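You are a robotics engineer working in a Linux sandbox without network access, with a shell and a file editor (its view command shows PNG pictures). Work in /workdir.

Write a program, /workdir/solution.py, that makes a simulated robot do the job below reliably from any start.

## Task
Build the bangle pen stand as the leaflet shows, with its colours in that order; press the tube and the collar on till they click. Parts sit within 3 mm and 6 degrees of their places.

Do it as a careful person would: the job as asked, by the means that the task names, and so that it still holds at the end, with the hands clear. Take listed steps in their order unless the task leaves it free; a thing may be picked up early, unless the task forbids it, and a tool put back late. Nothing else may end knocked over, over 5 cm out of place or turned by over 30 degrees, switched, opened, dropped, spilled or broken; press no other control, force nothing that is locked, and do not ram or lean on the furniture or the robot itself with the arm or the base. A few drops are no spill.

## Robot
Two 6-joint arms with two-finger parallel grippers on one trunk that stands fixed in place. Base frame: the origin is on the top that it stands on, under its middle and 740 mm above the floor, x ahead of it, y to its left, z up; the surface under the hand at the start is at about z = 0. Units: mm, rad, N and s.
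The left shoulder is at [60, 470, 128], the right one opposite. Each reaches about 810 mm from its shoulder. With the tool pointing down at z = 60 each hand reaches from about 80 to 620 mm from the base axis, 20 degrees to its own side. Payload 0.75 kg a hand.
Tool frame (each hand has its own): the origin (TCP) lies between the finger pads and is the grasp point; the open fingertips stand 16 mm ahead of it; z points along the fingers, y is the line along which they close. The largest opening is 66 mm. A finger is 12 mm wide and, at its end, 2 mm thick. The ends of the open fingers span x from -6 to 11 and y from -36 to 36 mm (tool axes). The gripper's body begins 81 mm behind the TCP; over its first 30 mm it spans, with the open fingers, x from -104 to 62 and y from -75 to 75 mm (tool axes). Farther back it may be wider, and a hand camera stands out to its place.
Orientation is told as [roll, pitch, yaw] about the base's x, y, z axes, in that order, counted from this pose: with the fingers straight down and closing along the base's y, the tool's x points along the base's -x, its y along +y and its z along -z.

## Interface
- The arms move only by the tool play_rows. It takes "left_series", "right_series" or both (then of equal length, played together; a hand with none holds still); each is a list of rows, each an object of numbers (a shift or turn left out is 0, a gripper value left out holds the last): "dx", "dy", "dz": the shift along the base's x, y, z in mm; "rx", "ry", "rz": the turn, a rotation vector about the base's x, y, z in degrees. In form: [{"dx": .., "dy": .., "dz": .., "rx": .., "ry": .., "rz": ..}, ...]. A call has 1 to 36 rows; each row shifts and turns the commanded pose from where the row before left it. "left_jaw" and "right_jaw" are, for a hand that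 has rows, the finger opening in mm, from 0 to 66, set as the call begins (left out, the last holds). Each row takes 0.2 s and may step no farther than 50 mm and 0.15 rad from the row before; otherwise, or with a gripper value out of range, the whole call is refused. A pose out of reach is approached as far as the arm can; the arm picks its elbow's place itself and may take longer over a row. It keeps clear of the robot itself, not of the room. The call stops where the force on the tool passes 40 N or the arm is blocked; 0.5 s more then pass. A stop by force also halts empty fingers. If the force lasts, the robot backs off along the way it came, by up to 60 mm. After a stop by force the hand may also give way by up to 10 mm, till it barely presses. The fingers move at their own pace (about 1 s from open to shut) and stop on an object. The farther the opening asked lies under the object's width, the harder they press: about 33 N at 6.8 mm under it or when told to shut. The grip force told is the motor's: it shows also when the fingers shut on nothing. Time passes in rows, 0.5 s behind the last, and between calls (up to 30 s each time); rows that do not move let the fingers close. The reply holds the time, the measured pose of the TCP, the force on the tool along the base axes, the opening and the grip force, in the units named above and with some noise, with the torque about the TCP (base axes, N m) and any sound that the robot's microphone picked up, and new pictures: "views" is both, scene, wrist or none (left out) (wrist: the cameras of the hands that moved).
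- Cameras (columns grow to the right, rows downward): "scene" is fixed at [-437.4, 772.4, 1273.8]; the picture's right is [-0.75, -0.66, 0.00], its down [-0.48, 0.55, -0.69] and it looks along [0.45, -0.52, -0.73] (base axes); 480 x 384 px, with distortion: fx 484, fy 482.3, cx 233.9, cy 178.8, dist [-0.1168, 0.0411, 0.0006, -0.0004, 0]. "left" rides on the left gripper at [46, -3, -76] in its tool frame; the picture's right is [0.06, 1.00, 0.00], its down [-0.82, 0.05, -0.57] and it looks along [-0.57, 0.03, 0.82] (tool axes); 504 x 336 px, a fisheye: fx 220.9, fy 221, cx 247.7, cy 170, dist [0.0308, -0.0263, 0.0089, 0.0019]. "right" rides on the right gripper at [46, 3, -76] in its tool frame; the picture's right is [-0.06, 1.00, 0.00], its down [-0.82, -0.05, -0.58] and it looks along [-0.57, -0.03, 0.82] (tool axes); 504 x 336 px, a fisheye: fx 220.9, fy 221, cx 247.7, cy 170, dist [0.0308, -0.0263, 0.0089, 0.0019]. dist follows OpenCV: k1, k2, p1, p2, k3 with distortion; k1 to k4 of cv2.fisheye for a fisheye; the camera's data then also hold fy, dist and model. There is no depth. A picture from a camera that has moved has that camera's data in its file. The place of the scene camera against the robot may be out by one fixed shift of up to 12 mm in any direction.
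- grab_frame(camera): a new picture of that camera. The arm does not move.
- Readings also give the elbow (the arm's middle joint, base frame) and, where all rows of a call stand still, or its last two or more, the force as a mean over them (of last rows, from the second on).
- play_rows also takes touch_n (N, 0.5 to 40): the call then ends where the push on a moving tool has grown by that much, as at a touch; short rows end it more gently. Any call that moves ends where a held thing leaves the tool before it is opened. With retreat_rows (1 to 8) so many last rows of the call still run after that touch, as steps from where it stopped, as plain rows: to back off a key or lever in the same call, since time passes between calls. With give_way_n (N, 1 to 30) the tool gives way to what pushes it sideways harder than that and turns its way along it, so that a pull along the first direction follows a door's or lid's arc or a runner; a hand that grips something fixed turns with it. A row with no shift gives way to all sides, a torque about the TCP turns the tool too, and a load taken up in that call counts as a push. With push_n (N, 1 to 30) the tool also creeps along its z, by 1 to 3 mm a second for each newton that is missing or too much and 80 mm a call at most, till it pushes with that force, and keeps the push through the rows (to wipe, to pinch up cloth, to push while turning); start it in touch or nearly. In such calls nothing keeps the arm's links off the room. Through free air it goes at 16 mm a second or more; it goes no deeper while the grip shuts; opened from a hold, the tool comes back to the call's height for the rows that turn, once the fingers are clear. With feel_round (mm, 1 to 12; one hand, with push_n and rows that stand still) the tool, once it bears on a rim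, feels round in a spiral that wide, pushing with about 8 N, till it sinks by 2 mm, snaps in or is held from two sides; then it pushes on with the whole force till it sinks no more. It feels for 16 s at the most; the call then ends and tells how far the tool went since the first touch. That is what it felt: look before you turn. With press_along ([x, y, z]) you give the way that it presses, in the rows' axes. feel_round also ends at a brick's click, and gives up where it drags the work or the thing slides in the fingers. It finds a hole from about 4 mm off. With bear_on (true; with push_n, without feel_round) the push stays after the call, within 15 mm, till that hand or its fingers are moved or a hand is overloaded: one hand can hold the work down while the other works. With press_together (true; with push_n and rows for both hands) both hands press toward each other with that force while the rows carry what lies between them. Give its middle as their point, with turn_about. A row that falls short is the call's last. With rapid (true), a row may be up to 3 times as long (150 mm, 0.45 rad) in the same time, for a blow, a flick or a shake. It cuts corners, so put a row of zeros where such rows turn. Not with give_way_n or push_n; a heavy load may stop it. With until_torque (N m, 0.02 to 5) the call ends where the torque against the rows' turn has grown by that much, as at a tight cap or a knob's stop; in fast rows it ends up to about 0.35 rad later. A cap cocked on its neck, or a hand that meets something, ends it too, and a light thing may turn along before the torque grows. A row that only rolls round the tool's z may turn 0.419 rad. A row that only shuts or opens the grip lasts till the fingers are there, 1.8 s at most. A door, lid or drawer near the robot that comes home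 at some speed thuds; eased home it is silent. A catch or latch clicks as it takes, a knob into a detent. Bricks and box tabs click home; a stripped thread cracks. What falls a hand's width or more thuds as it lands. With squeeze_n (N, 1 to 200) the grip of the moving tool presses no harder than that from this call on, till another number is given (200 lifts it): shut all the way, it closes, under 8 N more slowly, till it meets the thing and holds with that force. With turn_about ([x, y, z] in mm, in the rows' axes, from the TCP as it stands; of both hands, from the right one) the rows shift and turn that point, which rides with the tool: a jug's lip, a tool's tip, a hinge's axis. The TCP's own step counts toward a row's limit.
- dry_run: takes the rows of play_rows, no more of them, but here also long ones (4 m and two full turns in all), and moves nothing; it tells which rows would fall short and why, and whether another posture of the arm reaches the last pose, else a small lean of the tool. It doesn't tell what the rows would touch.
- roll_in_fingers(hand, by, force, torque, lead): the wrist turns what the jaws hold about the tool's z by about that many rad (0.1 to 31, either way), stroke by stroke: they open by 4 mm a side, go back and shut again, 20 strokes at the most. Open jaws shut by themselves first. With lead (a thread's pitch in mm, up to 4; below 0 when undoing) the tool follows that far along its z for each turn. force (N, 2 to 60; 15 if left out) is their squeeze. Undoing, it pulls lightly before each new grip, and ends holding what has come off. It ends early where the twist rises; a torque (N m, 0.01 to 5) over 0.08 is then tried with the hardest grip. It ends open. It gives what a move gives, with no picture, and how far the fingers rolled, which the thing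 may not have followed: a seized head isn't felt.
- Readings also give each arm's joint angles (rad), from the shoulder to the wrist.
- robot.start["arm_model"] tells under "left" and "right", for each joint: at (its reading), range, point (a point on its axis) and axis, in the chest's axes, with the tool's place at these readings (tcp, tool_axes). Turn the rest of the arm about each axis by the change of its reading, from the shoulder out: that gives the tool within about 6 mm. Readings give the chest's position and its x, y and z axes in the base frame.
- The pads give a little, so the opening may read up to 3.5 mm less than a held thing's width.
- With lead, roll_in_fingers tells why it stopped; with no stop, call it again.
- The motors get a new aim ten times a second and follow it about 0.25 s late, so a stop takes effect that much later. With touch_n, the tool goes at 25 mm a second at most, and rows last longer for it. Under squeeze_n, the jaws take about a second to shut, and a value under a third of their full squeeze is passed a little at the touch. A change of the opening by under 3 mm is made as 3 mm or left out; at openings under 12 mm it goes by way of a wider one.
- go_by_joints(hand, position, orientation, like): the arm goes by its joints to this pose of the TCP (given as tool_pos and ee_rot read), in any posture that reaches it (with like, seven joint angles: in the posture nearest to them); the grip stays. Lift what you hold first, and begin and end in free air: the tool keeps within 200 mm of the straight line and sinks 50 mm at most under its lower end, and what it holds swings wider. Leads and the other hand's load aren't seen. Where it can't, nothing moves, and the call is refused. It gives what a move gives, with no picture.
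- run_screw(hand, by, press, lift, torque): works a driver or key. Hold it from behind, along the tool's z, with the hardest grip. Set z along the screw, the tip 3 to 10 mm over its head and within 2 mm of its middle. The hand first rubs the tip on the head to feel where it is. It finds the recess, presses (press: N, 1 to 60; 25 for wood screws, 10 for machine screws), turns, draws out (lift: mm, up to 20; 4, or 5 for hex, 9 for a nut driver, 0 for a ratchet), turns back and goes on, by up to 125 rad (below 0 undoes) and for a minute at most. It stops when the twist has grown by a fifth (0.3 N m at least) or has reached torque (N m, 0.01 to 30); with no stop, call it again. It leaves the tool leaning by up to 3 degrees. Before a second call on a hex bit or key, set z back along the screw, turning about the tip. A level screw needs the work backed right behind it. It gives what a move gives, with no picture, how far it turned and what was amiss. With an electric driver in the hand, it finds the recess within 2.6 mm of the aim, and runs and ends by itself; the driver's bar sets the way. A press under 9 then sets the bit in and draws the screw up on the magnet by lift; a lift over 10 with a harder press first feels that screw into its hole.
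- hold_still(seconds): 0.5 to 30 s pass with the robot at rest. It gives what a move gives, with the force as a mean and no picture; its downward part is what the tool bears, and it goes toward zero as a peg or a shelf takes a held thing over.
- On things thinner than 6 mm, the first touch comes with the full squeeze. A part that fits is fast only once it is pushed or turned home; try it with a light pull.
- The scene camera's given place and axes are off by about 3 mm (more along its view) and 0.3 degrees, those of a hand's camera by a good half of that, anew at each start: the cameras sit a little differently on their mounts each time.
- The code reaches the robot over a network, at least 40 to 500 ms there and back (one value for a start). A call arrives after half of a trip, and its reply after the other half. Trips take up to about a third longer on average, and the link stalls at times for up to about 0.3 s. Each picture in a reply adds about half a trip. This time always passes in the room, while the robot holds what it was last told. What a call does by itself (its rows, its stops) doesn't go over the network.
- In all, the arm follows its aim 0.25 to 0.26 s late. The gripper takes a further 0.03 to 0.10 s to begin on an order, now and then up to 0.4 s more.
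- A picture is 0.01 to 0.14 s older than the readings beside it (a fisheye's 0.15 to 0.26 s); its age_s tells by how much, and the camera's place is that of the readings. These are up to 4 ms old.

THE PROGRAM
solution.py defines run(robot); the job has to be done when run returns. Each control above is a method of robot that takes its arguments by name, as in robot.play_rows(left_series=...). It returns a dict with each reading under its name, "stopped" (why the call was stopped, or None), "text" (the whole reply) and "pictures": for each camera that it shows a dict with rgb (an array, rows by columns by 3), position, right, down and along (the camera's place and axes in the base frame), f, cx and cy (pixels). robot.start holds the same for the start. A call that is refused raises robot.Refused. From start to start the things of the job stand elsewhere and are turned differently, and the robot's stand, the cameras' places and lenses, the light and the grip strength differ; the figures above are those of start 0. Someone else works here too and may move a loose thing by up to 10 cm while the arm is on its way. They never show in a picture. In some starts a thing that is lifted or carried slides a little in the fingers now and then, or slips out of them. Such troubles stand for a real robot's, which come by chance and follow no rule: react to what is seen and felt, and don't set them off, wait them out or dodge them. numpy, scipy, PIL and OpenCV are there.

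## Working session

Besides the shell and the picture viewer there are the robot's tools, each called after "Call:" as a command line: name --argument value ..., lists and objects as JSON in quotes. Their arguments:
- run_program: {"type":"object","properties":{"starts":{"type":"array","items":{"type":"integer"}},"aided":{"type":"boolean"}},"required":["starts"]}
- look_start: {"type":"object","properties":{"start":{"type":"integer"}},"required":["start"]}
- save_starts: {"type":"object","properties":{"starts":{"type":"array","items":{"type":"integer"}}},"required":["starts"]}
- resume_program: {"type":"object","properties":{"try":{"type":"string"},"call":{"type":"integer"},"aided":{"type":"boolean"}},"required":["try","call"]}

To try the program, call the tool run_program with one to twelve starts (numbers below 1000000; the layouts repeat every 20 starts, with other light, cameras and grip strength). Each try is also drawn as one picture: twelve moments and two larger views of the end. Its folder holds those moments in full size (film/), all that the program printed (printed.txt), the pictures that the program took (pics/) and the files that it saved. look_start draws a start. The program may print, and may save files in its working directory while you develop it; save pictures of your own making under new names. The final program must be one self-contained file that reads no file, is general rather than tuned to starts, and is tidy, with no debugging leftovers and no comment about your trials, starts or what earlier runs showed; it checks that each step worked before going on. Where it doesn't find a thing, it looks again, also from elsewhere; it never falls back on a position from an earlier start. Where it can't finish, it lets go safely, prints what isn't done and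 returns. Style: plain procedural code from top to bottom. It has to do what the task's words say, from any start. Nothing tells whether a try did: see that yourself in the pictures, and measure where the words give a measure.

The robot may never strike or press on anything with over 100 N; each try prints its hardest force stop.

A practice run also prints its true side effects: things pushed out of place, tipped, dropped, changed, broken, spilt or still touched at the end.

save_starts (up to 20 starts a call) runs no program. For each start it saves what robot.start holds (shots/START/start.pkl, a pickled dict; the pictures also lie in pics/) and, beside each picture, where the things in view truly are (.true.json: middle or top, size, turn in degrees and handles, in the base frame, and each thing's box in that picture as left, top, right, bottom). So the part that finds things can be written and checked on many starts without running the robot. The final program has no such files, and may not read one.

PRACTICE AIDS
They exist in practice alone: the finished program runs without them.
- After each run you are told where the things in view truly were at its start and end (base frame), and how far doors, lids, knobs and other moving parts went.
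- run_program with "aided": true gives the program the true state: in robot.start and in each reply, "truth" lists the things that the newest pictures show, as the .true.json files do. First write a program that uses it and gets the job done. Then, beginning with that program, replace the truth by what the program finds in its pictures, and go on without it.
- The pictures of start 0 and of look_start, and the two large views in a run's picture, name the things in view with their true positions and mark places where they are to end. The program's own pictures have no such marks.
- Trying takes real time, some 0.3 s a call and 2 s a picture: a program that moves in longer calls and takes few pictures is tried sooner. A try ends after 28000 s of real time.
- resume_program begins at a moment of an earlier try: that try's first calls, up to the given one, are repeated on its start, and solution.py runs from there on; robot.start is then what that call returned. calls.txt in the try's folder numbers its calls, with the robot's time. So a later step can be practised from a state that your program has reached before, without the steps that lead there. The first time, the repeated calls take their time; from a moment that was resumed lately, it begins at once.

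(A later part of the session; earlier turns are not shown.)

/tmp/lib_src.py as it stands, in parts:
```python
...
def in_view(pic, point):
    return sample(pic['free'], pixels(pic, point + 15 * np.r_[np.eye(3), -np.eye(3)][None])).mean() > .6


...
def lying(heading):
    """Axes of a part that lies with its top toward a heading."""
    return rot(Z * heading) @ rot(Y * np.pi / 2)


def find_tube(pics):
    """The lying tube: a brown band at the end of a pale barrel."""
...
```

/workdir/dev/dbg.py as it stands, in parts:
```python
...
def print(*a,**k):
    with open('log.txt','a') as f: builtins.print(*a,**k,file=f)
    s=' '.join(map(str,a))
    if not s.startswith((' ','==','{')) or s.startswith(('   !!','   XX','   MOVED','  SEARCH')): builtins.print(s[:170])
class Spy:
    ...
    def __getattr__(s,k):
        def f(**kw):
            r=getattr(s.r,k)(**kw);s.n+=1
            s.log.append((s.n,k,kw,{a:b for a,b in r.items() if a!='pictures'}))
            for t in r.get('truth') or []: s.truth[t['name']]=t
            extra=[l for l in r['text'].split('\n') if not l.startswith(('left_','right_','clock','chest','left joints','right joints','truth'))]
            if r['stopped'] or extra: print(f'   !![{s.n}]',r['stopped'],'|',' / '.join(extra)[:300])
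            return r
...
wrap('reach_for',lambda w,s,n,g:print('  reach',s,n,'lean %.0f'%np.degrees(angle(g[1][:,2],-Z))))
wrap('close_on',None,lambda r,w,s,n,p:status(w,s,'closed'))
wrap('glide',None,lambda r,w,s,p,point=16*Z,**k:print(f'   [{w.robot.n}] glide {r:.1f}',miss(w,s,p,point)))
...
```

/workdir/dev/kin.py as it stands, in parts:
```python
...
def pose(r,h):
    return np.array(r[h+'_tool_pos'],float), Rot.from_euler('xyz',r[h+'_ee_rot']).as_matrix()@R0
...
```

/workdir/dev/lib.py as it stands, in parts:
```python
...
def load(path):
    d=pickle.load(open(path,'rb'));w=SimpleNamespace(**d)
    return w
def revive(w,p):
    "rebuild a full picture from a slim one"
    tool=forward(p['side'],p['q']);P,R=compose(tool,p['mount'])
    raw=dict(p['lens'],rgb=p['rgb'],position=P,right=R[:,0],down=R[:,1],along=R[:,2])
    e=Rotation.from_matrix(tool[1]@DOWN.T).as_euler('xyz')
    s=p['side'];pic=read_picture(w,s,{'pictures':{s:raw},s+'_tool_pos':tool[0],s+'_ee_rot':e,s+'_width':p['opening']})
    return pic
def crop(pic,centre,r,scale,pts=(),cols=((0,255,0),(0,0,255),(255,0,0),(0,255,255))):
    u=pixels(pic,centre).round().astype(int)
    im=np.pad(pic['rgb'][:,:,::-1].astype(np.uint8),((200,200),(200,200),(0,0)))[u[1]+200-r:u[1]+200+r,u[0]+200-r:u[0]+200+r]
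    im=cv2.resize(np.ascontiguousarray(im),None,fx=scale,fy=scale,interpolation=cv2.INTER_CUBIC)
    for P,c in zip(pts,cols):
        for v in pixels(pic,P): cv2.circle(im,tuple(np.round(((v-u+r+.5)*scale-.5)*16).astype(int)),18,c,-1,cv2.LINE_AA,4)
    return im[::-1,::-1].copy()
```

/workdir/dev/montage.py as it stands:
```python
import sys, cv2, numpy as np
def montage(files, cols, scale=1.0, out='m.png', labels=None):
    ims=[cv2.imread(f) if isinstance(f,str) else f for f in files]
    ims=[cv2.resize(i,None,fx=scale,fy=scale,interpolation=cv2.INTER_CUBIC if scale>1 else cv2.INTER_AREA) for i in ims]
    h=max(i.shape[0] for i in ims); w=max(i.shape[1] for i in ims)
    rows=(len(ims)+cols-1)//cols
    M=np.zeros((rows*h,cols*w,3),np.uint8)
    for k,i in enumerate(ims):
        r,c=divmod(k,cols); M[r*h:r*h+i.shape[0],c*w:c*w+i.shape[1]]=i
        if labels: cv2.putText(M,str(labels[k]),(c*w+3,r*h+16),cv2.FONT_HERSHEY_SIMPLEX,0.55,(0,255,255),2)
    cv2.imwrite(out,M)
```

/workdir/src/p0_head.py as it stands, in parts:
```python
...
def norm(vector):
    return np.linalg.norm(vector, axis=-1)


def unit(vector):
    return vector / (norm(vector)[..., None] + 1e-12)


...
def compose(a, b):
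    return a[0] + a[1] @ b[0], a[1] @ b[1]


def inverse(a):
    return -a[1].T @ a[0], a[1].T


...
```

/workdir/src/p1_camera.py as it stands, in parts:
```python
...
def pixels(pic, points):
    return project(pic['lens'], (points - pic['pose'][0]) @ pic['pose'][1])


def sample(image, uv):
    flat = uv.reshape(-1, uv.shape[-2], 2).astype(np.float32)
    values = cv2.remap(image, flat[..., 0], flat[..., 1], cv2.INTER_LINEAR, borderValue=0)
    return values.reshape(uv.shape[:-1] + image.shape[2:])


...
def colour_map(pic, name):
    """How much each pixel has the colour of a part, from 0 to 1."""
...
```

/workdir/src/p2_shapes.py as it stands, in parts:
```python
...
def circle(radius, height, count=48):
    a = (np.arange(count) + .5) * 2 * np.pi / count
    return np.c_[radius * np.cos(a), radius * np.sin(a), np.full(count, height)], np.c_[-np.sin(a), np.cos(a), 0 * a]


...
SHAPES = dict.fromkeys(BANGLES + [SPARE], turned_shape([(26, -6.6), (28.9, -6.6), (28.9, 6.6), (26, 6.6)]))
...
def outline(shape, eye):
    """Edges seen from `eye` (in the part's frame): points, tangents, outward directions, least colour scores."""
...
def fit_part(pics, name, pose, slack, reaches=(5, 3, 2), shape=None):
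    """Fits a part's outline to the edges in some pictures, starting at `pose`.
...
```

Call:
run_program --starts '[101,102,103,104,105,106]' --aided true

```text
start 101: the program crashed; ended at 116 s after 26 calls; force stops 0; side effects: ps tube is still touched; picture: runs/019_start101/film.png
truly, at the start (base frame, mm): red silk bangle middle [203.0, 260.0, 20.0], turned -90.0 degrees; yellow silk bangle middle [71.0, -105.0, 8.0], turned -178.0 degrees; green silk bangle middle [307.0, -31.0, 20.0], turned -178.0 degrees; blue silk bangle middle [93.0, 134.0, 16.0], turned 162.0 degrees; pink silk bangle middle [99.0, -222.0, 16.0], turned -87.0 degrees; card divider middle [245.0, 156.0, 58.0], turned -101.0 degrees; card tube middle [356.0, 111.0, 37.0], turned 91.0 degrees; pearl collar middle [345.0, -175.0, 18.0], turned -105.0 degrees; purple silk bangle middle [313.0, 240.0, 20.0], turned -90.0 degrees; pen stand leaflet middle [529.0, 29.0, 133.0], turned -92.0 degrees; cream work board middle [243.0, 40.0, 10.0], turned -90.0 degrees; round foot middle [203.0, 40.0, 25.0], turned -90.0 degrees
truly, at the end (base frame, mm): red silk bangle middle [203.0, 260.0, 20.0], turned -90.0 degrees; yellow silk bangle middle [71.0, -105.0, 8.0], turned -178.0 degrees; green silk bangle middle [307.0, -31.0, 20.0], turned -178.0 degrees; blue silk bangle middle [93.0, 134.0, 16.0], turned 162.0 degrees; pink silk bangle middle [99.0, -222.0, 16.0], turned -87.0 degrees; card divider middle [245.0, 156.0, 58.0], turned -101.0 degrees; card tube middle [356.0, 112.0, 36.0], turned -66.0 degrees; pearl collar middle [345.0, -175.0, 18.0], turned -105.0 degrees; purple silk bangle middle [313.0, 240.0, 20.0], turned -90.0 degrees; cream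 work board middle [243.0, 40.0, 10.0], turned -90.0 degrees; pen stand leaflet middle [529.0, 29.0, 133.0], turned -92.0 degrees; round foot middle [203.0, 40.0, 25.0], turned -90.0 degrees
END calls 26 t 116.1 built 1
Traceback (most recent call last):
  File "solution.py", line 1473, in run
    try: _run(robot)
         ~~~~^^^^^^^
  File "solution.py", line 1359, in run
    add_part(w, todo[0])
    ~~~~~~~~^^^^^^^^^^^^
  File "solution.py", line 1419, in g
    try: r=f(*a,**k)
           ~^^^^^^^^
  File "solution.py", line 1333, in add_part
    side = pick_up(w, name)
  File "solution.py", line 1219, in pick_up
    close_on(w, side, name, pose, np.eye(3) if upright else pose[1])
    ~~~~~~~~^^^^^^^^^^^^^^^^^^^^^^^^^^^^^^^^^^^^^^^^^^^^^^^^^^^^^^^^
  File "solution.py", line 1423, in g
    if after: after(r,*a,**k)
              ~~~~~^^^^^^^^^^
TypeError: <lambda>() takes 5 positional arguments but 6 were given

start 102: the program crashed; ended at 113 s after 26 calls; force stops 0; side effects: ps tube is still touched; picture: runs/019_start102/film.png
truly, at the start (base frame, mm): red silk bangle middle [303.0, 260.0, 20.0], turned -90.0 degrees; yellow silk bangle middle [174.0, -63.0, 8.0], turned -102.0 degrees; green silk bangle middle [333.0, -53.0, 20.0], turned -89.0 degrees; blue silk bangle middle [184.0, 223.0, 15.0], turned -54.0 degrees; pink silk bangle middle [223.0, -250.0, 15.0], turned -45.0 degrees; card divider middle [408.0, 10.0, 58.0], turned -97.0 degrees; card tube middle [460.0, 120.0, 37.0], turned -162.0 degrees; pearl collar middle [330.0, -155.0, 18.0], turned 13.0 degrees; purple silk bangle middle [413.0, 240.0, 20.0], turned -90.0 degrees; round foot middle [303.0, 40.0, 25.0], turned -90.0 degrees; cream work board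 middle [343.0, 40.0, 10.0], turned -90.0 degrees; pen stand leaflet middle [614.0, 4.0, 133.0], turned -89.0 degrees
truly, at the end (base frame, mm): red silk bangle middle [303.0, 260.0, 20.0], turned -90.0 degrees; yellow silk bangle middle [174.0, -63.0, 8.0], turned -102.0 degrees; green silk bangle middle [333.0, -53.0, 20.0], turned -89.0 degrees; blue silk bangle middle [184.0, 223.0, 15.0], turned -54.0 degrees; pink silk bangle middle [223.0, -250.0, 15.0], turned -45.0 degrees; card divider middle [408.0, 10.0, 58.0], turned -97.0 degrees; card tube middle [458.0, 120.0, 37.0], turned -160.0 degrees; pearl collar middle [330.0, -155.0, 18.0], turned 13.0 degrees; purple silk bangle middle [413.0, 240.0, 20.0], turned -90.0 degrees; cream work board middle [343.0, 40.0, 10.0], turned -90.0 degrees; round foot middle [303.0, 40.0, 25.0], turned -90.0 degrees; pen stand leaflet middle [614.0, 4.0, 133.0], turned -89.0 degrees
END calls 26 t 112.8 built 1
Traceback (most recent call last):
  File "solution.py", line 1473, in run
    try: _run(robot)
         ~~~~^^^^^^^
  File "solution.py", line 1359, in run
    add_part(w, todo[0])
    ~~~~~~~~^^^^^^^^^^^^
  File "solution.py", line 1419, in g
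    try: r=f(*a,**k)
           ~^^^^^^^^
  File "solution.py", line 1333, in add_part
    side = pick_up(w, name)
  File "solution.py", line 1219, in pick_up
    close_on(w, side, name, pose, np.eye(3) if upright else pose[1])
    ~~~~~~~~^^^^^^^^^^^^^^^^^^^^^^^^^^^^^^^^^^^^^^^^^^^^^^^^^^^^^^^^
  File "solution.py", line 1423, in g
    if after: after(r,*a,**k)
              ~~~~~^^^^^^^^^^
TypeError: <lambda>() takes 5 positional arguments but 6 were given

start 103: the program crashed; ended at 114 s after 25 calls; force stops 0; side effects: ps tube is still touched; picture: runs/019_start103/film.png
truly, at the start (base frame, mm): red silk bangle middle [303.0, 160.0, 20.0], turned -90.0 degrees; yellow silk bangle middle [170.0, -228.0, 8.0], turned 139.0 degrees; green silk bangle middle [353.0, -205.0, 20.0], turned -90.0 degrees; blue silk bangle middle [218.0, 84.0, 20.0], turned 16.0 degrees; pink silk bangle middle [175.0, -28.0, 14.0], turned -40.0 degrees; card divider middle [444.0, -39.0, 58.0], turned -100.0 degrees; card tube middle [373.0, 37.0, 37.0], turned 170.0 degrees; pearl collar middle [463.0, -237.0, 18.0], turned 116.0 degrees; round foot middle [303.0, -60.0, 25.0], turned -90.0 degrees; purple silk bangle middle [413.0, 140.0, 20.0], turned -90.0 degrees; cream work board middle [343.0, -60.0, 10.0], turned -90.0 degrees; pen stand leaflet middle [620.0, -163.0, 133.0], turned -92.0 degrees
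truly, at the end (base frame, mm): red silk bangle middle [303.0, 160.0, 20.0], turned -90.0 degrees; yellow silk bangle middle [170.0, -228.0, 8.0], turned 139.0 degrees; green silk bangle middle [353.0, -205.0, 20.0], turned -90.0 degrees; blue silk bangle middle [218.0, 84.0, 20.0], turned 16.0 degrees; pink silk bangle middle [175.0, -28.0, 14.0], turned -40.0 degrees; card divider middle [444.0, -39.0, 58.0], turned -100.0 degrees; card tube middle [372.0, 37.0, 37.0], turned -7.0 degrees; pearl collar middle [463.0, -237.0, 18.0], turned 116.0 degrees; purple silk bangle middle [413.0, 140.0, 20.0], turned -90.0 degrees; cream work board middle [343.0, -60.0, 10.0], turned -90.0 degrees; round foot middle [303.0, -60.0, 25.0], turned -90.0 degrees; pen stand leaflet middle [620.0, -163.0, 133.0], turned -92.0 degrees
END calls 25 t 113.8 built 1
Traceback (most recent call last):
  File "solution.py", line 1473, in run
    try: _run(robot)
         ~~~~^^^^^^^
  File "solution.py", line 1359, in run
    add_part(w, todo[0])
    ~~~~~~~~^^^^^^^^^^^^
  File "solution.py", line 1419, in g
    try: r=f(*a,**k)
           ~^^^^^^^^
  File "solution.py", line 1333, in add_part
    side = pick_up(w, name)
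  File "solution.py", line 1219, in pick_up
    close_on(w, side, name, pose, np.eye(3) if upright else pose[1])
    ~~~~~~~~^^^^^^^^^^^^^^^^^^^^^^^^^^^^^^^^^^^^^^^^^^^^^^^^^^^^^^^^
  File "solution.py", line 1423, in g
    if after: after(r,*a,**k)
              ~~~~~^^^^^^^^^^
TypeError: <lambda>() takes 5 positional arguments but 6 were given

start 104: the program crashed; ended at 112 s after 26 calls; force stops 0; side effects: ps tube is still touched; picture: runs/019_start104/film.png
truly, at the start (base frame, mm): red silk bangle middle [313.0, 126.0, 20.0], turned 4.0 degrees; yellow silk bangle middle [90.0, 80.0, 16.0], turned 171.0 degrees; green silk bangle middle [277.0, -62.0, 20.0], turned -154.0 degrees; blue silk bangle middle [116.0, -81.0, 20.0], turned 24.0 degrees; pink silk bangle middle [123.0, -244.0, 16.0], turned -70.0 degrees; card divider middle [376.0, -86.0, 58.0], turned 179.0 degrees; card tube middle [214.0, 182.0, 37.0], turned -118.0 degrees; pearl collar middle [232.0, -183.0, 18.0], turned -164.0 degrees; purple silk bangle middle [313.0, 240.0, 20.0], turned -90.0 degrees; pen stand leaflet middle [523.0, 20.0, 133.0], turned -87.0 degrees; cream work board middle [243.0, 40.0, 10.0], turned -90.0 degrees; round foot middle [203.0, 40.0, 25.0], turned -90.0 degrees
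truly, at the end (base frame, mm): red silk bangle middle [313.0, 126.0, 20.0], turned 4.0 degrees; yellow silk bangle middle [90.0, 80.0, 16.0], turned 171.0 degrees; green silk bangle middle [277.0, -62.0, 20.0], turned -154.0 degrees; blue silk bangle middle [116.0, -81.0, 20.0], turned 24.0 degrees; pink silk bangle middle [123.0, -244.0, 16.0], turned -70.0 degrees; card divider middle [376.0, -86.0, 58.0], turned 179.0 degrees; card tube middle [214.0, 181.0, 36.0], turned 94.0 degrees; pearl collar middle [232.0, -183.0, 18.0], turned -164.0 degrees; purple silk bangle middle [313.0, 240.0, 20.0], turned -90.0 degrees; round foot middle [203.0, 40.0, 25.0], turned -90.0 degrees; cream work board middle [243.0, 40.0, 10.0], turned -90.0 degrees; pen stand leaflet middle [523.0, 20.0, 133.0], turned -87.0 degrees
END calls 26 t 111.8 built 1
Traceback (most recent call last):
  File "solution.py", line 1473, in run
    try: _run(robot)
         ~~~~^^^^^^^
  File "solution.py", line 1359, in run
    add_part(w, todo[0])
    ~~~~~~~~^^^^^^^^^^^^
  File "solution.py", line 1419, in g
    try: r=f(*a,**k)
           ~^^^^^^^^
  File "solution.py", line 1333, in add_part
    side = pick_up(w, name)
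  File "solution.py", line 1219, in pick_up
    close_on(w, side, name, pose, np.eye(3) if upright else pose[1])
    ~~~~~~~~^^^^^^^^^^^^^^^^^^^^^^^^^^^^^^^^^^^^^^^^^^^^^^^^^^^^^^^^
  File "solution.py", line 1423, in g
    if after: after(r,*a,**k)
              ~~~~~^^^^^^^^^^
TypeError: <lambda>() takes 5 positional arguments but 6 were given

start 105: the program crashed; ended at 108 s after 25 calls; force stops 0; side effects: ps tube is still touched; picture: runs/019_start105/film.png
truly, at the start (base frame, mm): red silk bangle middle [252.0, 158.0, 20.0], turned -15.0 degrees; yellow silk bangle middle [131.0, -29.0, 14.0], turned 29.0 degrees; green silk bangle middle [275.0, -136.0, 20.0], turned -109.0 degrees; blue silk bangle middle [154.0, 136.0, 20.0], turned 10.0 degrees; pink silk bangle middle [125.0, -172.0, 14.0], turned -100.0 degrees; card divider middle [430.0, 161.0, 58.0], turned 177.0 degrees; card tube middle [414.0, -12.0, 37.0], turned -160.0 degrees; pearl collar middle [403.0, -179.0, 18.0], turned 35.0 degrees; round foot middle [253.0, -10.0, 25.0], turned -90.0 degrees; cream work board middle [293.0, -10.0, 10.0], turned -90.0 degrees; purple silk bangle middle [363.0, 190.0, 20.0], turned -90.0 degrees; pen stand leaflet middle [573.0, -105.0, 133.0], turned -89.0 degrees
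truly, at the end (base frame, mm): red silk bangle middle [252.0, 158.0, 20.0], turned -15.0 degrees; yellow silk bangle middle [131.0, -29.0, 14.0], turned 29.0 degrees; green silk bangle middle [275.0, -136.0, 20.0], turned -109.0 degrees; blue silk bangle middle [154.0, 136.0, 20.0], turned 10.0 degrees; pink silk bangle middle [125.0, -172.0, 14.0], turned -100.0 degrees; card divider middle [430.0, 161.0, 58.0], turned 177.0 degrees; card tube middle [413.0, -13.0, 36.0], turned 34.0 degrees; pearl collar middle [403.0, -179.0, 18.0], turned 35.0 degrees; cream work board middle [293.0, -10.0, 10.0], turned -90.0 degrees; round foot middle [253.0, -10.0, 25.0], turned -90.0 degrees; pen stand leaflet middle [573.0, -105.0, 133.0], turned -89.0 degrees; purple silk bangle middle [363.0, 190.0, 20.0], turned -90.0 degrees; thin bangle middle [306.0, 670.0, 18.0], turned -90.0 degrees; thin bangle middle [208.0, 670.0, 18.0], turned -90.0 degrees; bangle rest middle [208.0, 670.0, 8.0], turned -90.0 degrees; thin bangle middle [110.0, 670.0, 18.0], turned -90.0 degrees
END calls 25 t 108.0 built 1
Traceback (most recent call last):
  File "solution.py", line 1473, in run
    try: _run(robot)
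         ~~~~^^^^^^^
  File "solution.py", line 1359, in run
    add_part(w, todo[0])
    ~~~~~~~~^^^^^^^^^^^^
  File "solution.py", line 1419, in g
    try: r=f(*a,**k)
           ~^^^^^^^^
  File "solution.py", line 1333, in add_part
    side = pick_up(w, name)
  File "solution.py", line 1219, in pick_up
    close_on(w, side, name, pose, np.eye(3) if upright else pose[1])
    ~~~~~~~~^^^^^^^^^^^^^^^^^^^^^^^^^^^^^^^^^^^^^^^^^^^^^^^^^^^^^^^^
  File "solution.py", line 1423, in g
    if after: after(r,*a,**k)
              ~~~~~^^^^^^^^^^
TypeError: <lambda>() takes 5 positional arguments but 6 were given

start 106: the program ran to its end; ended at 192 s after 72 calls; force stops 1, the hardest at 49 N; side effects: none; picture: runs/019_start106/film.png
truly, at the start (base frame, mm): red silk bangle middle [423.0, 139.0, 20.0], turned 129.0 degrees; yellow silk bangle middle [231.0, 161.0, 20.0], turned -13.0 degrees; green silk bangle middle [353.0, -105.0, 20.0], turned -90.0 degrees; blue silk bangle middle [173.0, -151.0, 13.0], turned -25.0 degrees; pink silk bangle middle [194.0, 26.0, 17.0], turned -38.0 degrees; card divider middle [447.0, -68.0, 58.0], turned 87.0 degrees; card tube middle [468.0, 30.0, 37.0], turned 150.0 degrees; pearl collar middle [461.0, -154.0, 18.0], turned 104.0 degrees; round foot middle [303.0, 40.0, 25.0], turned -90.0 degrees; purple silk bangle middle [413.0, 240.0, 20.0], turned -90.0 degrees; cream work board middle [343.0, 40.0, 10.0], turned -90.0 degrees; pen stand leaflet middle [630.0, 42.0, 133.0], turned -89.0 degrees
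truly, at the end (base frame, mm): red silk bangle middle [423.0, 139.0, 20.0], turned 129.0 degrees; yellow silk bangle middle [231.0, 161.0, 20.0], turned -13.0 degrees; green silk bangle middle [353.0, -105.0, 20.0], turned -90.0 degrees; blue silk bangle middle [173.0, -151.0, 13.0], turned -25.0 degrees; pink silk bangle middle [194.0, 26.0, 17.0], turned -38.0 degrees; card divider middle [447.0, -68.0, 58.0], turned 87.0 degrees; card tube middle [465.0, 27.0, 36.0], turned -132.0 degrees; pearl collar middle [461.0, -154.0, 18.0], turned 104.0 degrees; purple silk bangle middle [413.0, 240.0, 20.0], turned -90.0 degrees; round foot middle [304.0, 39.0, 25.0], turned -90.0 degrees; cream work board middle [343.0, 40.0, 10.0], turned -90.0 degrees; thin bangle middle [258.0, 720.0, 18.0], turned -90.0 degrees; bangle rest middle [258.0, 720.0, 8.0], turned -90.0 degrees; thin bangle middle [160.0, 720.0, 18.0], turned -90.0 degrees
  SEARCH tube [312.4  37.1  24.9]
tube: there is no room to take the tube
NOT IN PLACE tube 21
tube: there is no room to take the tube
   !![37] stopped in row 9 (left hand): the force on the tool passed its limit at 49 N (the readings are from after the stop); the commanded pose is now the measured one 
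   !![38] None | stops so far: 1, the hardest at 49 N
   !![39] None | stops so far: 1, the hardest at 49 N
   !![40] None | stops so far: 1, the hardest at 49 N
   !![41] None | stops so far: 1, the hardest at 49 N
   !![42] None | stops so far: 1, the hardest at 49 N
   !![43] None | stops so far: 1, the hardest at 49 N
   !![44] None | stops so far: 1, the hardest at 49 N
   !![45] None | stops so far: 1, the hardest at 49 N
   !![46] None | stops so far: 1, the hardest at 49 N
   !![47] None | stops so far: 1, the hardest at 49 N
   !![48] None | stops so far: 1, the hardest at 49 N
   !![49] None | stops so far: 1, the hardest at 49 N
   !![50] None | stops so far: 1, the hardest at 49 N
   !![51] None | stops so far: 1, the hardest at 49 N
   !![52] None | stops so far: 1, the hardest at 49 N
   !![53] None | stops so far: 1, the hardest at 49 N
   !![54] None | stops so far: 1, the hardest at 49 N
   !![55] None | stops so far: 1, the hardest at 49 N
   !![56] None | stops so far: 1, the hardest at 49 N
   !![57] None | stops so far: 1, the hardest at 49 N
   !![58] None | stops so far: 1, the hardest at 49 N
   !![59] None | stops so far: 1, the hardest at 49 N
   !![60] None | stops so far: 1, the hardest at 49 N
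   !![61] None | stops so far: 1, the hardest at 49 N
   !![62] None | stops so far: 1, the hardest at 49 N
   !![63] None | stops so far: 1, the hardest at 49 N
   !![64] None | stops so far: 1, the hardest at 49 N
   !![65] None | stops so far: 1, the hardest at 49 N
   !![66] None | stops so far: 1, the hardest at 49 N
   !![67] None | stops so far: 1, the hardest at 49 N
   !![68] None | stops so far: 1, the hardest at 49 N
   !![69] None | stops so far: 1, the hardest at 49 N
   XX add_part the tube has not clicked
Stopped: the tube has not clicked. Not done: tube, red, yellow, green, blue, pink, divider, collar.
   !![70] None | stops so far: 1, the hardest at 49 N
   !![71] None | stops so far: 1, the hardest at 49 N
   !![72] None | stops so far: 1, the hardest at 49 N
END calls 72 t 192.0 built 2
```

```bash
cd /workdir && sed -i "s/lambda r,w,s,n,p:status(w,s,'closed')/lambda r,w,s,n,*p:status(w,s,'closed')/; s/'left joints','right joints','truth'/'left joints','right joints','truth','stops so far'/" dev/dbg.py && grep -v "stops so far" runs/019_start106/log.txt | cut -c1-330 | head -40; ls runs/019_start106/*.jpg
```

```text
{'foot': array([312.4,  37.1,  24.9]), 'red': array([434.1, 135.4,  19.6]), 'yellow': array([241.6, 159.5,  16.6]), 'green': array([ 361.3, -108.4,   19.5]), 'blue': array([ 180.7, -152.4,   11.7]), 'pink': array([203.2,  24. ,  15.6]), 'purple': array([424.8, 237. ,  19.5]), 'collar': array([ 468.5, -158.5,   17.5]), 'divider':
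== checkpoint tube call 17 t 79.6
  SEARCH tube [312.4  37.1  24.9]
tube: there is no room to take the tube
   axis [-0.1  0.5]
  [21] inplace tube False [ 0.  -0.5 70.6] [-3.   0.6  0.9] m0.25 v0.99 ([468.0, 30.0, 37.0], 90, 150.0, [12.0, 61.0]) ([303.0, 40.0, 25.0], 0, -90.0, [12.0, 38.0])
NOT IN PLACE tube 21
tube: there is no room to take the tube
   axis [0.  0.6]
  [23] inplace tube True [-0.7 -1.5 70.7] [-1.1  0.2  0.9] m0.28 v0.99 ([468.0, 30.0, 37.0], 90, 150.0, [12.0, 61.0]) ([303.0, 40.0, 25.0], 0, -90.0, [12.0, 38.0])
== checkpoint press_tube call 23 t 105.1
   axis [0.  0.6]
   [33] glide -0.8 [-0.3 -0.1 -0.8]
   press 8 [34] tcp [309.9  41.4  98.5] lag [-0.9  1.6 -7.4] F [0.9, -0.8, 2.9] w 22.0 0.0
   press 16 [35] tcp [308.2  44.9  78.6] lag [-0.8  1.9 -6.4] F [1.0, 0.1, 3.1] w 22.0 0.2
   press 24 [36] tcp [306.3  48.9  53.7] lag [-0.2  1.8 -2.8] F [-1.9, 4.5, 10.2] w 22.0 0.1
   press 32 [37] tcp [306.3  48.5  53.6] lag [0. 0. 0.] F [4.0, -7.0, 3.3] w 22.0 0.0
== checkpoint press_tube call 38 t 132.4
   axis [ 0.5 -0.1]
   [49] glide -0.8 [-0.2  0.6 -0.8]
   press 8 [50] tcp [309.7  41.3 102.2] lag [-0.2  0.1  2. ] F [-5.0, 8.3, -1.7] w 21.6 0.1
   press 16 [51] tcp [309.2  43.2  88.7] lag [ 1.3 -1.3  5.3] F [-1.0, -0.8, 3.4] w 21.6 0.0
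   press 24 [52] tcp [307.3  47.9  66.1] lag [ 1.8 -0.6  5.1] F [-1.5, 1.9, 1.4] w 21.6 0.1
   press 32 [53] tcp [306.7  50.4  53.6] lag [ 4.3 -3.4 23. ] F [-1.4, 1.5, 24.0] w 21.6 0.0
== checkpoint press_tube call 54 t 158.9
   axis [ 0.7 -0.4]
   [64] glide -0.8 [-0.4  0.8 -0.8]
   press 8 [65] tcp [309.9  41.6 101. ] lag [ 0.5 -0.6  4.2] F [-2.9, 4.3, 0.9] w 22.4 0.0
   press 16 [66] tcp [308.6  44.3  84.7] lag [ 1.4 -1.4  6.1] F [0.7, -1.0, 3.9] w 22.4 0.1
   press 24 [67] tcp [306.   49.6  58.6] lag [ 1.4 -0.4  5. ] F [0.2, -1.1, 3.4] w 22.4 0.0
   press 32 [68] tcp [306.2  50.7  53.6] lag [ 5.  -5.3 33.5] F [-2.2, 3.1, 38.3] w 22.4 0.0
   XX add_part the tube has not clicked
Stopped: the tube has not clicked. Not done: tube, red, yellow, green, blue, pink, divider, collar.
END calls 72 t 192.0 built 2
runs/019_start106/v021_check_tube.jpg
runs/019_start106/v023_check_tube.jpg
```

View /workdir/runs/019_start106/film.png

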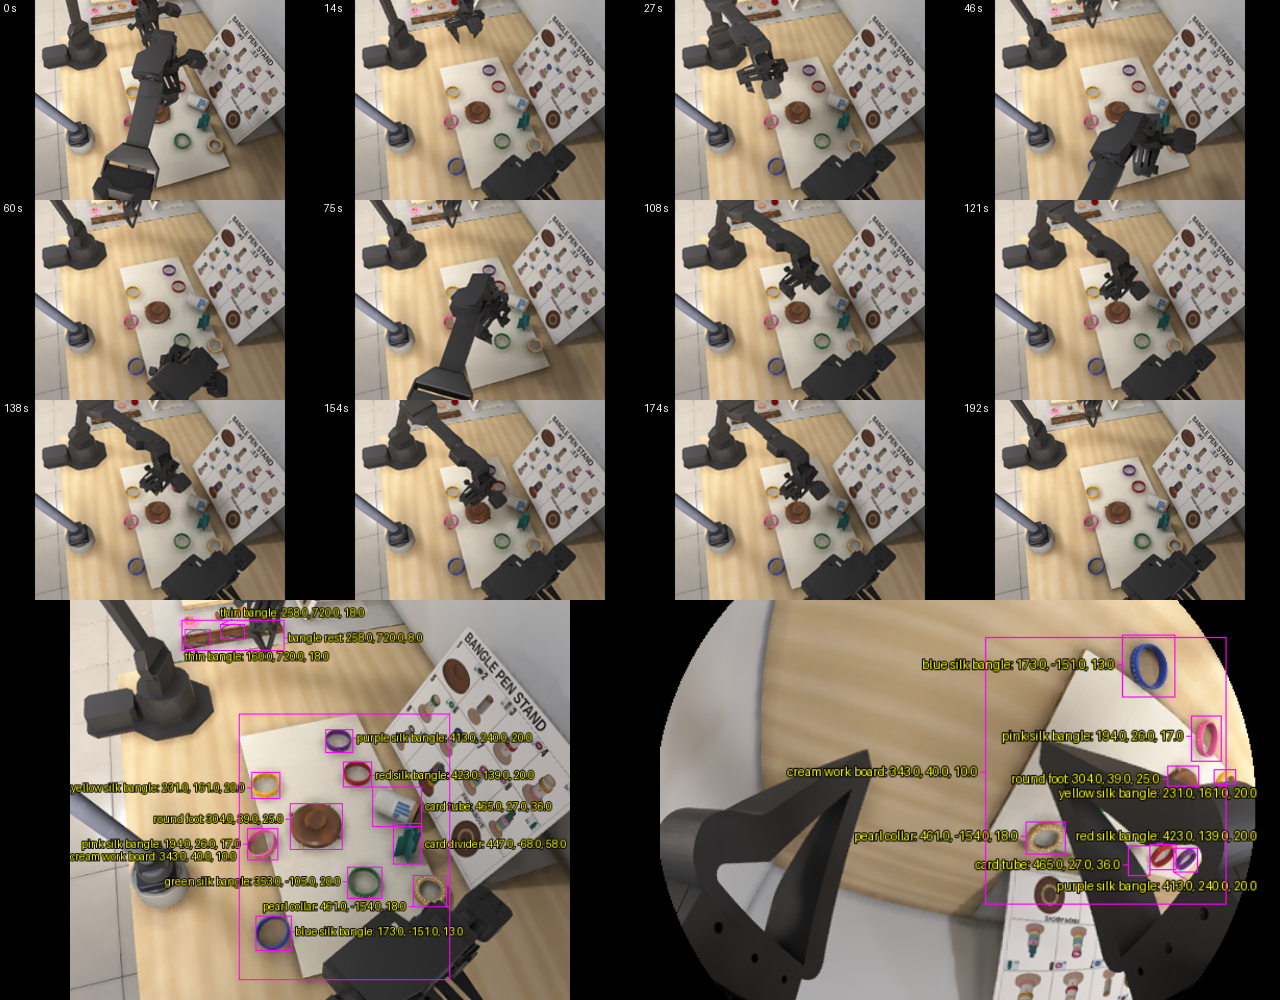

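```bash
cd /workdir && cat dev/s6.py; ls shots | head -30; cat > dev/s9.py <<'E'
from lib import *
w=load(glob.glob('/workdir/runs/019_start106/log.pkl')[0])
print({k:(v[0],np.degrees(np.arctan2(v[1][1,2],v[1][0,2]))) for k,v in w.parts.items()})
print({s:a.errors*np.r_[[57.3]*6,[1]*6,[57.3]*3] for s,a in w.arms.items()})
pics=[revive(w,p) for p in w.pics]
P=(np.array([476,27,36.5]),lying(np.radians(60)))
ck=load('/workdir/runs/019_start106/ck_tube.pkl')
print(find_tube(pics[:16]))
ims=[]
for i,p in enumerate(pics[:18]):
    if in_view(p,P[0]):
        f=find_tube([p]);print(i,p['side'],norm(p['pose'][0]-P[0]).round(),f and (f.pose[0],f.pose[1][:,2],f.match,f.view))
        ims.append(crop(p,P[0],60,3))
ims=ims[:10]
while len(ims)%5: ims.append(ims[0]*0)
cv2.imwrite('/workdir/m.png',np.vstack([np.hstack(ims[k:k+5]) for k in range(0,len(ims),5)]))
E
cd dev && python3 s9.py
```

```text
from lib import *
for s in range(100,113):
    w,T=pickle.load(open(f'/tmp/w_{s}.pkl','rb'));w.held={};w.built=['foot']
    import lib
    costs=[]
    def cheapest(options,name):
        best=min(options,key=lambda o:o[0]);costs.append(best[0]);return best[1:]
    lib.cheapest=cheapest;t0=time.time()
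    side,grip=plan_side_grasp(w,'tube');P=compose(w.parts['tube'],grip)
    out=f'{s} tube {side[0]} {costs[-1]:.0f} lean{np.degrees(angle(P[1][:,2],-Z)):.0f} t{time.time()-t0:.1f}'
    w.held[side]=SimpleNamespace(name='tube',pose=inverse(grip));del w.parts['tube']
    t0=time.time();part,g=plan_handover(w,side)
    out+=f' | ho {costs[-1]:.0f} {part[0]} {part[1][:,2].round(1)} t{time.time()-t0:.1f} |'
    if s<102: print(true_joints(w,side,compose(part,grip)),true_joints(w,other(side),compose(part,g)))
    w.parts['tube']=over_foot(w,SEAT['tube']);w.built.append('tube');t0=time.time()
    for n in BANGLES+['divider','collar']:
        side,grip=plan_top_grasp(w,n);out+=f' {n[:3]} {side[0]} {costs[-1]:.0f}/{np.degrees(angle(grip[1][:,2],-Z)):.0f}'
        w.parts[n]=over_foot(w,SEAT[n]);w.built.append(n)
    print(out,'%.1f'%(time.time()-t0))
0
1
10
11
12
13
14
15
16
17
18
19
2
3
4
5
6
7
8
9
{'foot': (array([311.64,  37.49,  24.82]), np.float64(-171.75214042206156)), 'red': (array([433.21, 135.87,  19.68]), np.float64(115.01353452496683)), 'yellow': (array([240.91, 159.62,  16.66]), np.float64(51.585552527445536)), 'green': (array([ 360.71, -108.04,   19.54]), np.float64(22.89017376891731)), 'blue': (array([ 180.31, -152.29,   11.88]), np.float64(176.9247549994883)), 'pink': (array([202.47,  24.54,  15.23]), np.float64(179.2510479399988)), 'purple': (array([423.94, 237.22,  19.6 ]), np.float64(137.6329773260068)), 'collar': (array([ 467.91, -157.91,   17.46]), np.float64(-158.42770020529503)), 'divider': (array([454.71, -72.17,  59.1 ]), np.float64(176.14951285632645)), 'tube': (array([312.09,  37.31,  70.  ]), np.float64(0.0))}
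{'left': array([ 0.31, -0.42, -0.6 ,  0.64, -3.07,  0.3 ,  0.58, -0.08,  0.76, -2.78, -0.22, -3.25, -0.14, -0.02, -0.01]), 'right': array([-0.57, -0.47,  0.25, -0.02, -0.1 , -0.78,  0.61, -0.24,  0.16,  2.78,  0.22, -1.4 , -0.08, -0.02, -0.02])}
namespace(pose=(array([474.8 ,  24.48,  37.69]), array([[-0.03,  0.76,  0.65],
       [-0.01,  0.65, -0.76],
       [-1.  , -0.03, -0.01]])), view=np.float64(0.9027484143763214), match=np.float64(0.5668479368882797), count=np.float64(242.04406905129545))
1 right 408.0 (array([474.98,  24.72,  37.38]), array([ 0.58, -0.81, -0.03]), np.float64(0.6256195949846797), np.float64(0.5555555555555556))
2 left 377.0 (array([ 627.91, -103.25,   36.52]), array([-0.97, -0.03,  0.22]), np.float64(0.4975143420214074), np.float64(0.9903846153846154))
3 left 408.0 (array([502.44, -87.38,  33.63]), array([ 0.95,  0.32, -0.01]), np.float64(0.5707181513840631), np.float64(0.9921259842519685))
5 left 465.0 (array([479.39,  23.26,  34.64]), array([-0.66,  0.75, -0.08]), np.float64(0.7420858750904937), np.float64(0.9903846153846154))
6 left 378.0 (array([480.26,  24.31,  35.69]), array([ 0.7 , -0.72,  0.03]), np.float64(0.8359152303579448), np.float64(0.8048780487804879))
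7 left 308.0 None
8 left 319.0 None
9 right 405.0 (array([527.49, -27.43,  36.26]), array([-0.7 ,  0.71,  0.01]), np.float64(0.5874723114325249), np.float64(0.9905660377358491))
10 right 455.0 (array([584.33,  47.28,  39.35]), array([0.97, 0.24, 0.02]), np.float64(0.4978815656268397), np.float64(0.7479674796747967))
12 right 491.0 (array([440.05,  -9.25,  31.38]), array([ 0.49, -0.85,  0.18]), np.float64(0.502331042005702), np.float64(0.9904761904761905))
14 right 316.0 (array([471.46,  20.45,  32.55]), array([ 0.51, -0.86, -0.  ]), np.float64(0.5577990692314918), np.float64(0.9902912621359223))
15 right 349.0 (array([454.99,   6.62,  36.26]), array([ 0.67, -0.74, -0.01]), np.float64(0.7693834045450675), np.float64(0.7142857142857143))
16 left 304.0 None
```

View /workdir/m.png

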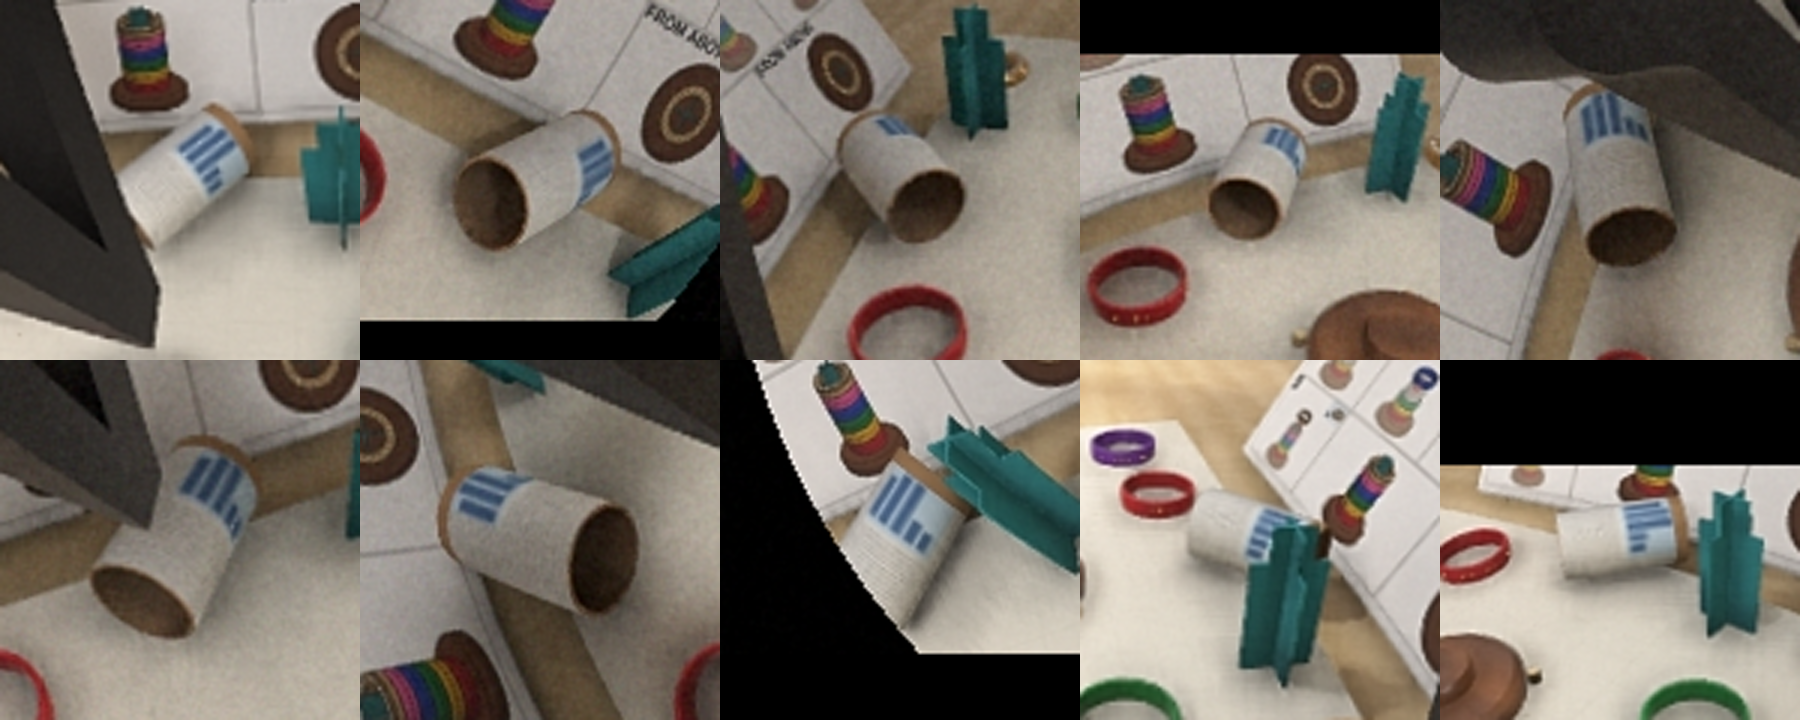

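```bash
cd /workdir && ls /tmp/w_*.pkl | wc -l; cat dev/s1.py; ls runs | tr '\n' ' '
```

```text
13
from lib import *
def survey_world(run):
    L=pickle.load(open(run+'/log.pkl','rb'));st=L[0][1]
    w=SimpleNamespace(arms={s:new_arm(s,st) for s in SIDES},pics=[],marks=[],parts={},mark_of={},stand=None)
    T=truth_of(st['truth'])
    w.pics=[read_picture(w,s,st) for s in SIDES]+[read_picture(w,h,r) for h,r in L[1:]]
    for s in SIDES: calibrate_camera(w,s)
    w.pics=[read_picture(w,s,st) for s in SIDES]+[read_picture(w,h,r) for h,r in L[1:]]
    return w,T
def one(run):
    cv2.setNumThreads(1)
    t0=time.time();w,T=survey_world(run)
    first_calibration(w);t1=time.time()-t0
    F={n:find(w,w.pics,n) for n in('tube','divider')}
    ns=[n for n in w.parts if n in ROUND_PARTS and T[n]['tilt']==0]
    A=np.array([w.parts[n][0][:2] for n in ns]);B=np.array([true_pos(T[n])[:2] for n in ns]);a,b=A-A.mean(0),B-B.mean(0)
    th=np.arctan2((a[:,0]*b[:,1]-a[:,1]*b[:,0]).sum(),(a*b).sum());Q=rot(Z*th)
    s=f'{run[-3:]} t{t1:.0f}+{time.time()-t0-t1:.0f} yaw{np.degrees(th):.1f} off{(A.mean(0)-B.mean(0)).round()} '
    for n in ROUND_PARTS+['tube','divider']:
        if n not in w.parts: s+=' NO '+n;continue
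        e=Q@(w.parts[n][0]-np.r_[A.mean(0),0])+np.r_[B.mean(0),0]-true_pos(T[n]);tl=np.degrees(angle(w.parts[n][1][:,2],Z))
        s+=f' {n[:3]} {norm(e[:2]):.1f},{e[2]:.1f}'+(f'({tl:.0f}/{T[n]["tilt"]})' if n in ROUND_PARTS and tl+T[n]['tilt']>1 else '')
    s+=' n%d '%sum(len(p['sightings']) for p in w.pics)+' '.join('%.2f'%f.match for f in F.values() if f)
    for p in w.pics: p['maps']={};p.pop('plan',0)
    pickle.dump((w,T),open('/tmp/w_'+run[-3:]+'.pkl','wb'))
    return s
if __name__=='__main__':
    from multiprocessing import Pool
    for s in Pool(2).imap(one,sorted(glob.glob('../runs/00[67]*'))[int(sys.argv[1]):int(sys.argv[2])]): print(s)
002_start1 003_start0 004_start0 004_start16 004_start8 005_start0 006_start100 007_start101 007_start102 007_start103 007_start104 007_start105 007_start106 007_start107 007_start108 007_start109 007_start110 007_start111 007_start112 008_start100 009_start100 010_start100 011_start100 011_start101 012_start101 013_start102 013_start103 013_start104 014_start102 014_start103 015_start100 016_start100 017_start100 018_start100 019_start101 019_start102 019_start103 019_start104 019_start105 019_start106 
```

```bash
cd /workdir && cat >> src/p2_shapes.py <<'E'


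def facing(pic, pose, radius, heights, least=.3):
    """Points on the side of a round part that is turned toward the camera."""
    points = np.vstack([circle(radius, height)[0] for height in heights])
    eye = compose(inverse(pose), pic['pose'])[0]
    return points[(unit(eye - points) * points * [1, 1, 0]).sum(1) > least * radius] @ pose[1].T + pose[0]


def colour_at(pic, name, points, unseen=.6):
    """The mean likeness to a part's colour at those of some points that are in view."""
    uv = pixels(pic, np.vstack([points, pic['pose'][0]]))[None]
    free = sample(pic['free'], uv)[0, :-1] > .99
    return sample(colour_map(pic, name), uv)[0, :-1][free].mean() if free.sum() > 3 else unseen


def tube_likeness(pic, pose):
    """Whether a picture shows a brown band, a pale barrel and a brown inside where a pose puts them."""
    scores = [colour_at(pic, 'tube', facing(pic, pose, 24.5, (37, 39), .15)),
              1 - colour_at(pic, 'tube', facing(pic, pose, 24.5, (-34, -20, -5, 10, 26), .15), .4)]
    for end in (-42, 42):
        if unit(compose(inverse(pose), pic['pose'])[0] - end * Z)[2] * np.sign(end) > .25:
            inside = np.vstack([circle(radius, end, 12)[0] for radius in (8, 16)])
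            scores.append(colour_at(pic, 'tube', inside @ pose[1].T + pose[0]))
    return min(scores)
E
cat > dev/s10.py <<'E'
from lib import *
import lib
def one(s):
    cv2.setNumThreads(1)
    w,T=pickle.load(open(f'/tmp/w_{s}.pkl','rb'))
    true=w.parts['tube'];out=[]
    for i,p in enumerate(w.pics):
        f=find_tube([p])
        if f:
            ok=norm(f.pose[0]-true[0])<12 and f.pose[1][:,2]@true[1][:,2]>.95
            out.append((s,i,ok,f.match,tube_likeness(p,f.pose),norm(p['pose'][0]-f.pose[0])))
        if in_view(p,true[0]):
            f=fit_part([p],'tube',true,[6,6,2,.03,.03,.15],(7,4,2))
            if f.view>.45: out.append((s,i,2,f.match,tube_likeness(p,f.pose),norm(p['pose'][0]-f.pose[0])))
    return out
if __name__=='__main__':
    from multiprocessing import Pool
    A=np.array(sum(Pool(2).map(one,range(100,113)),[]),float)
    for k,n in ((0,'false'),(1,'true found'),(2,'at truth')):
        B=A[A[:,2]==k];print(n,len(B),'match',np.percentile(B[:,3],[0,10,25,50,75,90,100]),'like',np.percentile(B[:,4],[0,10,25,50,75,90,100]))
    print(A[(A[:,2]==0)&(A[:,4]>.3)]);print(A[(A[:,2]==2)&(A[:,4]<.4)&(A[:,5]<380)])
E
cd dev && time python3 s10.py
```

```text
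false 62 match [0.45 0.46 0.47 0.49 0.53 0.71 0.94] like [0.   0.04 0.18 0.33 0.53 0.62 0.88]
true found 41 match [0.53 0.74 0.8  0.86 0.91 0.93 0.98] like [0.07 0.54 0.7  0.85 0.9  0.95 0.97]
at truth 126 match [0.45 0.69 0.78 0.82 0.88 0.91 0.98] like [0.   0.05 0.47 0.72 0.85 0.89 0.97]
[[100.     4.     0.     0.46   0.35 355.65]
 [100.    12.     0.     0.53   0.75 266.28]
 [100.    14.     0.     0.49   0.39 349.02]
 [101.     0.     0.     0.54   0.61 318.7 ]
 [102.     3.     0.     0.46   0.3  462.88]
 [102.     4.     0.     0.56   0.53 426.66]
 [103.     3.     0.     0.87   0.67 382.57]
 [103.    15.     0.     0.49   0.32 356.65]
 [104.     2.     0.     0.49   0.54 294.84]
 [104.     3.     0.     0.52   0.32 505.93]
 [104.     7.     0.     0.48   0.35 358.85]
 [104.     8.     0.     0.46   0.45 270.9 ]
 [106.     5.     0.     0.84   0.53 471.28]
 [106.     6.     0.     0.92   0.88 386.97]
 [106.     8.     0.     0.46   0.6  417.66]
 [106.     9.     0.     0.62   0.84 406.79]
 [106.    11.     0.     0.47   0.76 445.3 ]
 [106.    12.     0.     0.49   0.34 457.77]
 [106.    15.     0.     0.8    0.59 334.18]
 [107.     1.     0.     0.53   0.43 370.16]
 [107.     4.     0.     0.5    0.3  429.44]
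 [108.     4.     0.     0.48   0.35 408.99]
 [108.     7.     0.     0.46   0.61 232.44]
 [108.     8.     0.     0.5    0.41 395.82]
 [108.    11.     0.     0.51   0.73 464.95]
 [109.     4.     0.     0.48   0.44 438.35]
 [109.     8.     0.     0.48   0.36 317.65]
 [109.    15.     0.     0.5    0.36 346.17]
 [110.     9.     0.     0.72   0.6  414.09]
 [110.    12.     0.     0.48   0.62 432.04]
 [111.     0.     0.     0.94   0.6  372.27]
 [111.     6.     0.     0.54   0.6  369.32]
 [111.    14.     0.     0.73   0.44 318.64]
 [111.    15.     0.     0.47   0.34 324.69]
 [112.     3.     0.     0.46   0.33 532.37]]
[[100.     6.     2.     0.68   0.13 349.94]
 [101.     3.     2.     0.81   0.02 327.64]
 [101.     5.     2.     0.77   0.19 356.42]
 [103.     3.     2.     0.8    0.11 377.57]
 [106.     2.     2.     0.84   0.21 379.76]
 [110.     3.     2.     0.77   0.1  368.38]
 [111.    14.     2.     0.68   0.21 329.28]
 [111.    15.     2.     0.5    0.   367.18]]
real	2m37.538s
user	4m48.490s
sys	0m3.093s
```

```bash
cd /workdir && cat > dev/s11.py <<'E'
from lib import *
ims=[]
for s,i,k in [(103,3,0),(106,5,0),(106,6,0),(106,15,0),(110,9,0),(111,0,0),(111,14,0),(101,3,2),(106,2,2),(110,3,2),(100,6,2),(101,5,2)]:
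    w,T=pickle.load(open(f'/tmp/w_{s}.pkl','rb'));p=w.pics[i];true=w.parts['tube']
    f=find_tube([p]) if k==0 else fit_part([p],'tube',true,[6,6,2,.03,.03,.15],(7,4,2))
    P=f.pose;pts=outline(SHAPES['tube'],compose(inverse(P),p['pose'])[0])[0]@P[1].T+P[0]
    band=facing(p,P,24.5,(37,39),.15)
    print(s,i,P[0]-true[0],P[1][:,2]@true[1][:,2],colour_at(p,'tube',band),colour_at(p,'tube',facing(p,P,24.5,(-34,-20,-5,10,26),.15)),T['tube']['centre'],true[0])
    ims.append(crop(p,P[0],45,5,[pts[::2],band[::2]]))
cv2.imwrite('/workdir/m.png',np.vstack([np.hstack(ims[k:k+4]) for k in range(0,len(ims),4)]))
E
cd dev && python3 s11.py
```

```text
103 3 [ 1.2  -6.1  -3.92] -0.9903687501756901 0.67131853 0.0028572152 [373.0, 37.0, 37.0] [381.2   38.7   36.11]
106 5 [ 4.16 -2.03 -2.54] -0.9948996187212896 0.5277966 2.8479993e-08 [468.0, 30.0, 37.0] [476.76  26.25  37.54]
106 6 [ 6.5  -0.54 -6.12] -0.98717964229422 0.88322586 2.1972317e-08 [468.0, 30.0, 37.0] [476.76  26.25  37.54]
106 15 [-13.4  -12.71  -0.73] 0.9988426768322709 0.5916194 8.4196635e-08 [468.0, 30.0, 37.0] [476.76  26.25  37.54]
110 9 [ 203.46 -323.47    0.41] -0.8414807194436287 0.6 0.0 [388.0, 61.0, 37.0] [383.85  59.14  36.42]
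111 0 [-3.09 -8.35 -0.38] -0.9996884215162599 0.6 2.6085546e-08 [471.0, 60.0, 37.0] [473.62  60.32  37.31]
111 14 [-4.79 -8.71  1.17] -0.9999282447960385 0.72579527 1.7671212e-08 [471.0, 60.0, 37.0] [473.62  60.32  37.31]
101 3 [ 0.43 -3.57 -2.59] 0.9995354964420905 0.021574251 1.2048461e-07 [356.0, 111.0, 37.0] [352.63 107.19  37.32]
106 2 [ 2.56 -1.76 -1.96] 0.9997951841107582 0.21123476 3.3620658e-05 [468.0, 30.0, 37.0] [476.76  26.25  37.54]
110 3 [ 0.8  -3.7  -1.93] 0.9996502890084404 0.10394385 2.6375918e-08 [388.0, 61.0, 37.0] [383.85  59.14  36.42]
100 6 [ 2.72  1.19 -2.93] 0.9999049175148284 0.13429457 4.4207944e-08 [424.0, 165.0, 37.0] [423.67 168.1   37.54]
101 5 [ 0.79 -0.48 -0.97] 0.9999215105253878 0.18772547 7.72009e-08 [356.0, 111.0, 37.0] [352.63 107.19  37.32]
```

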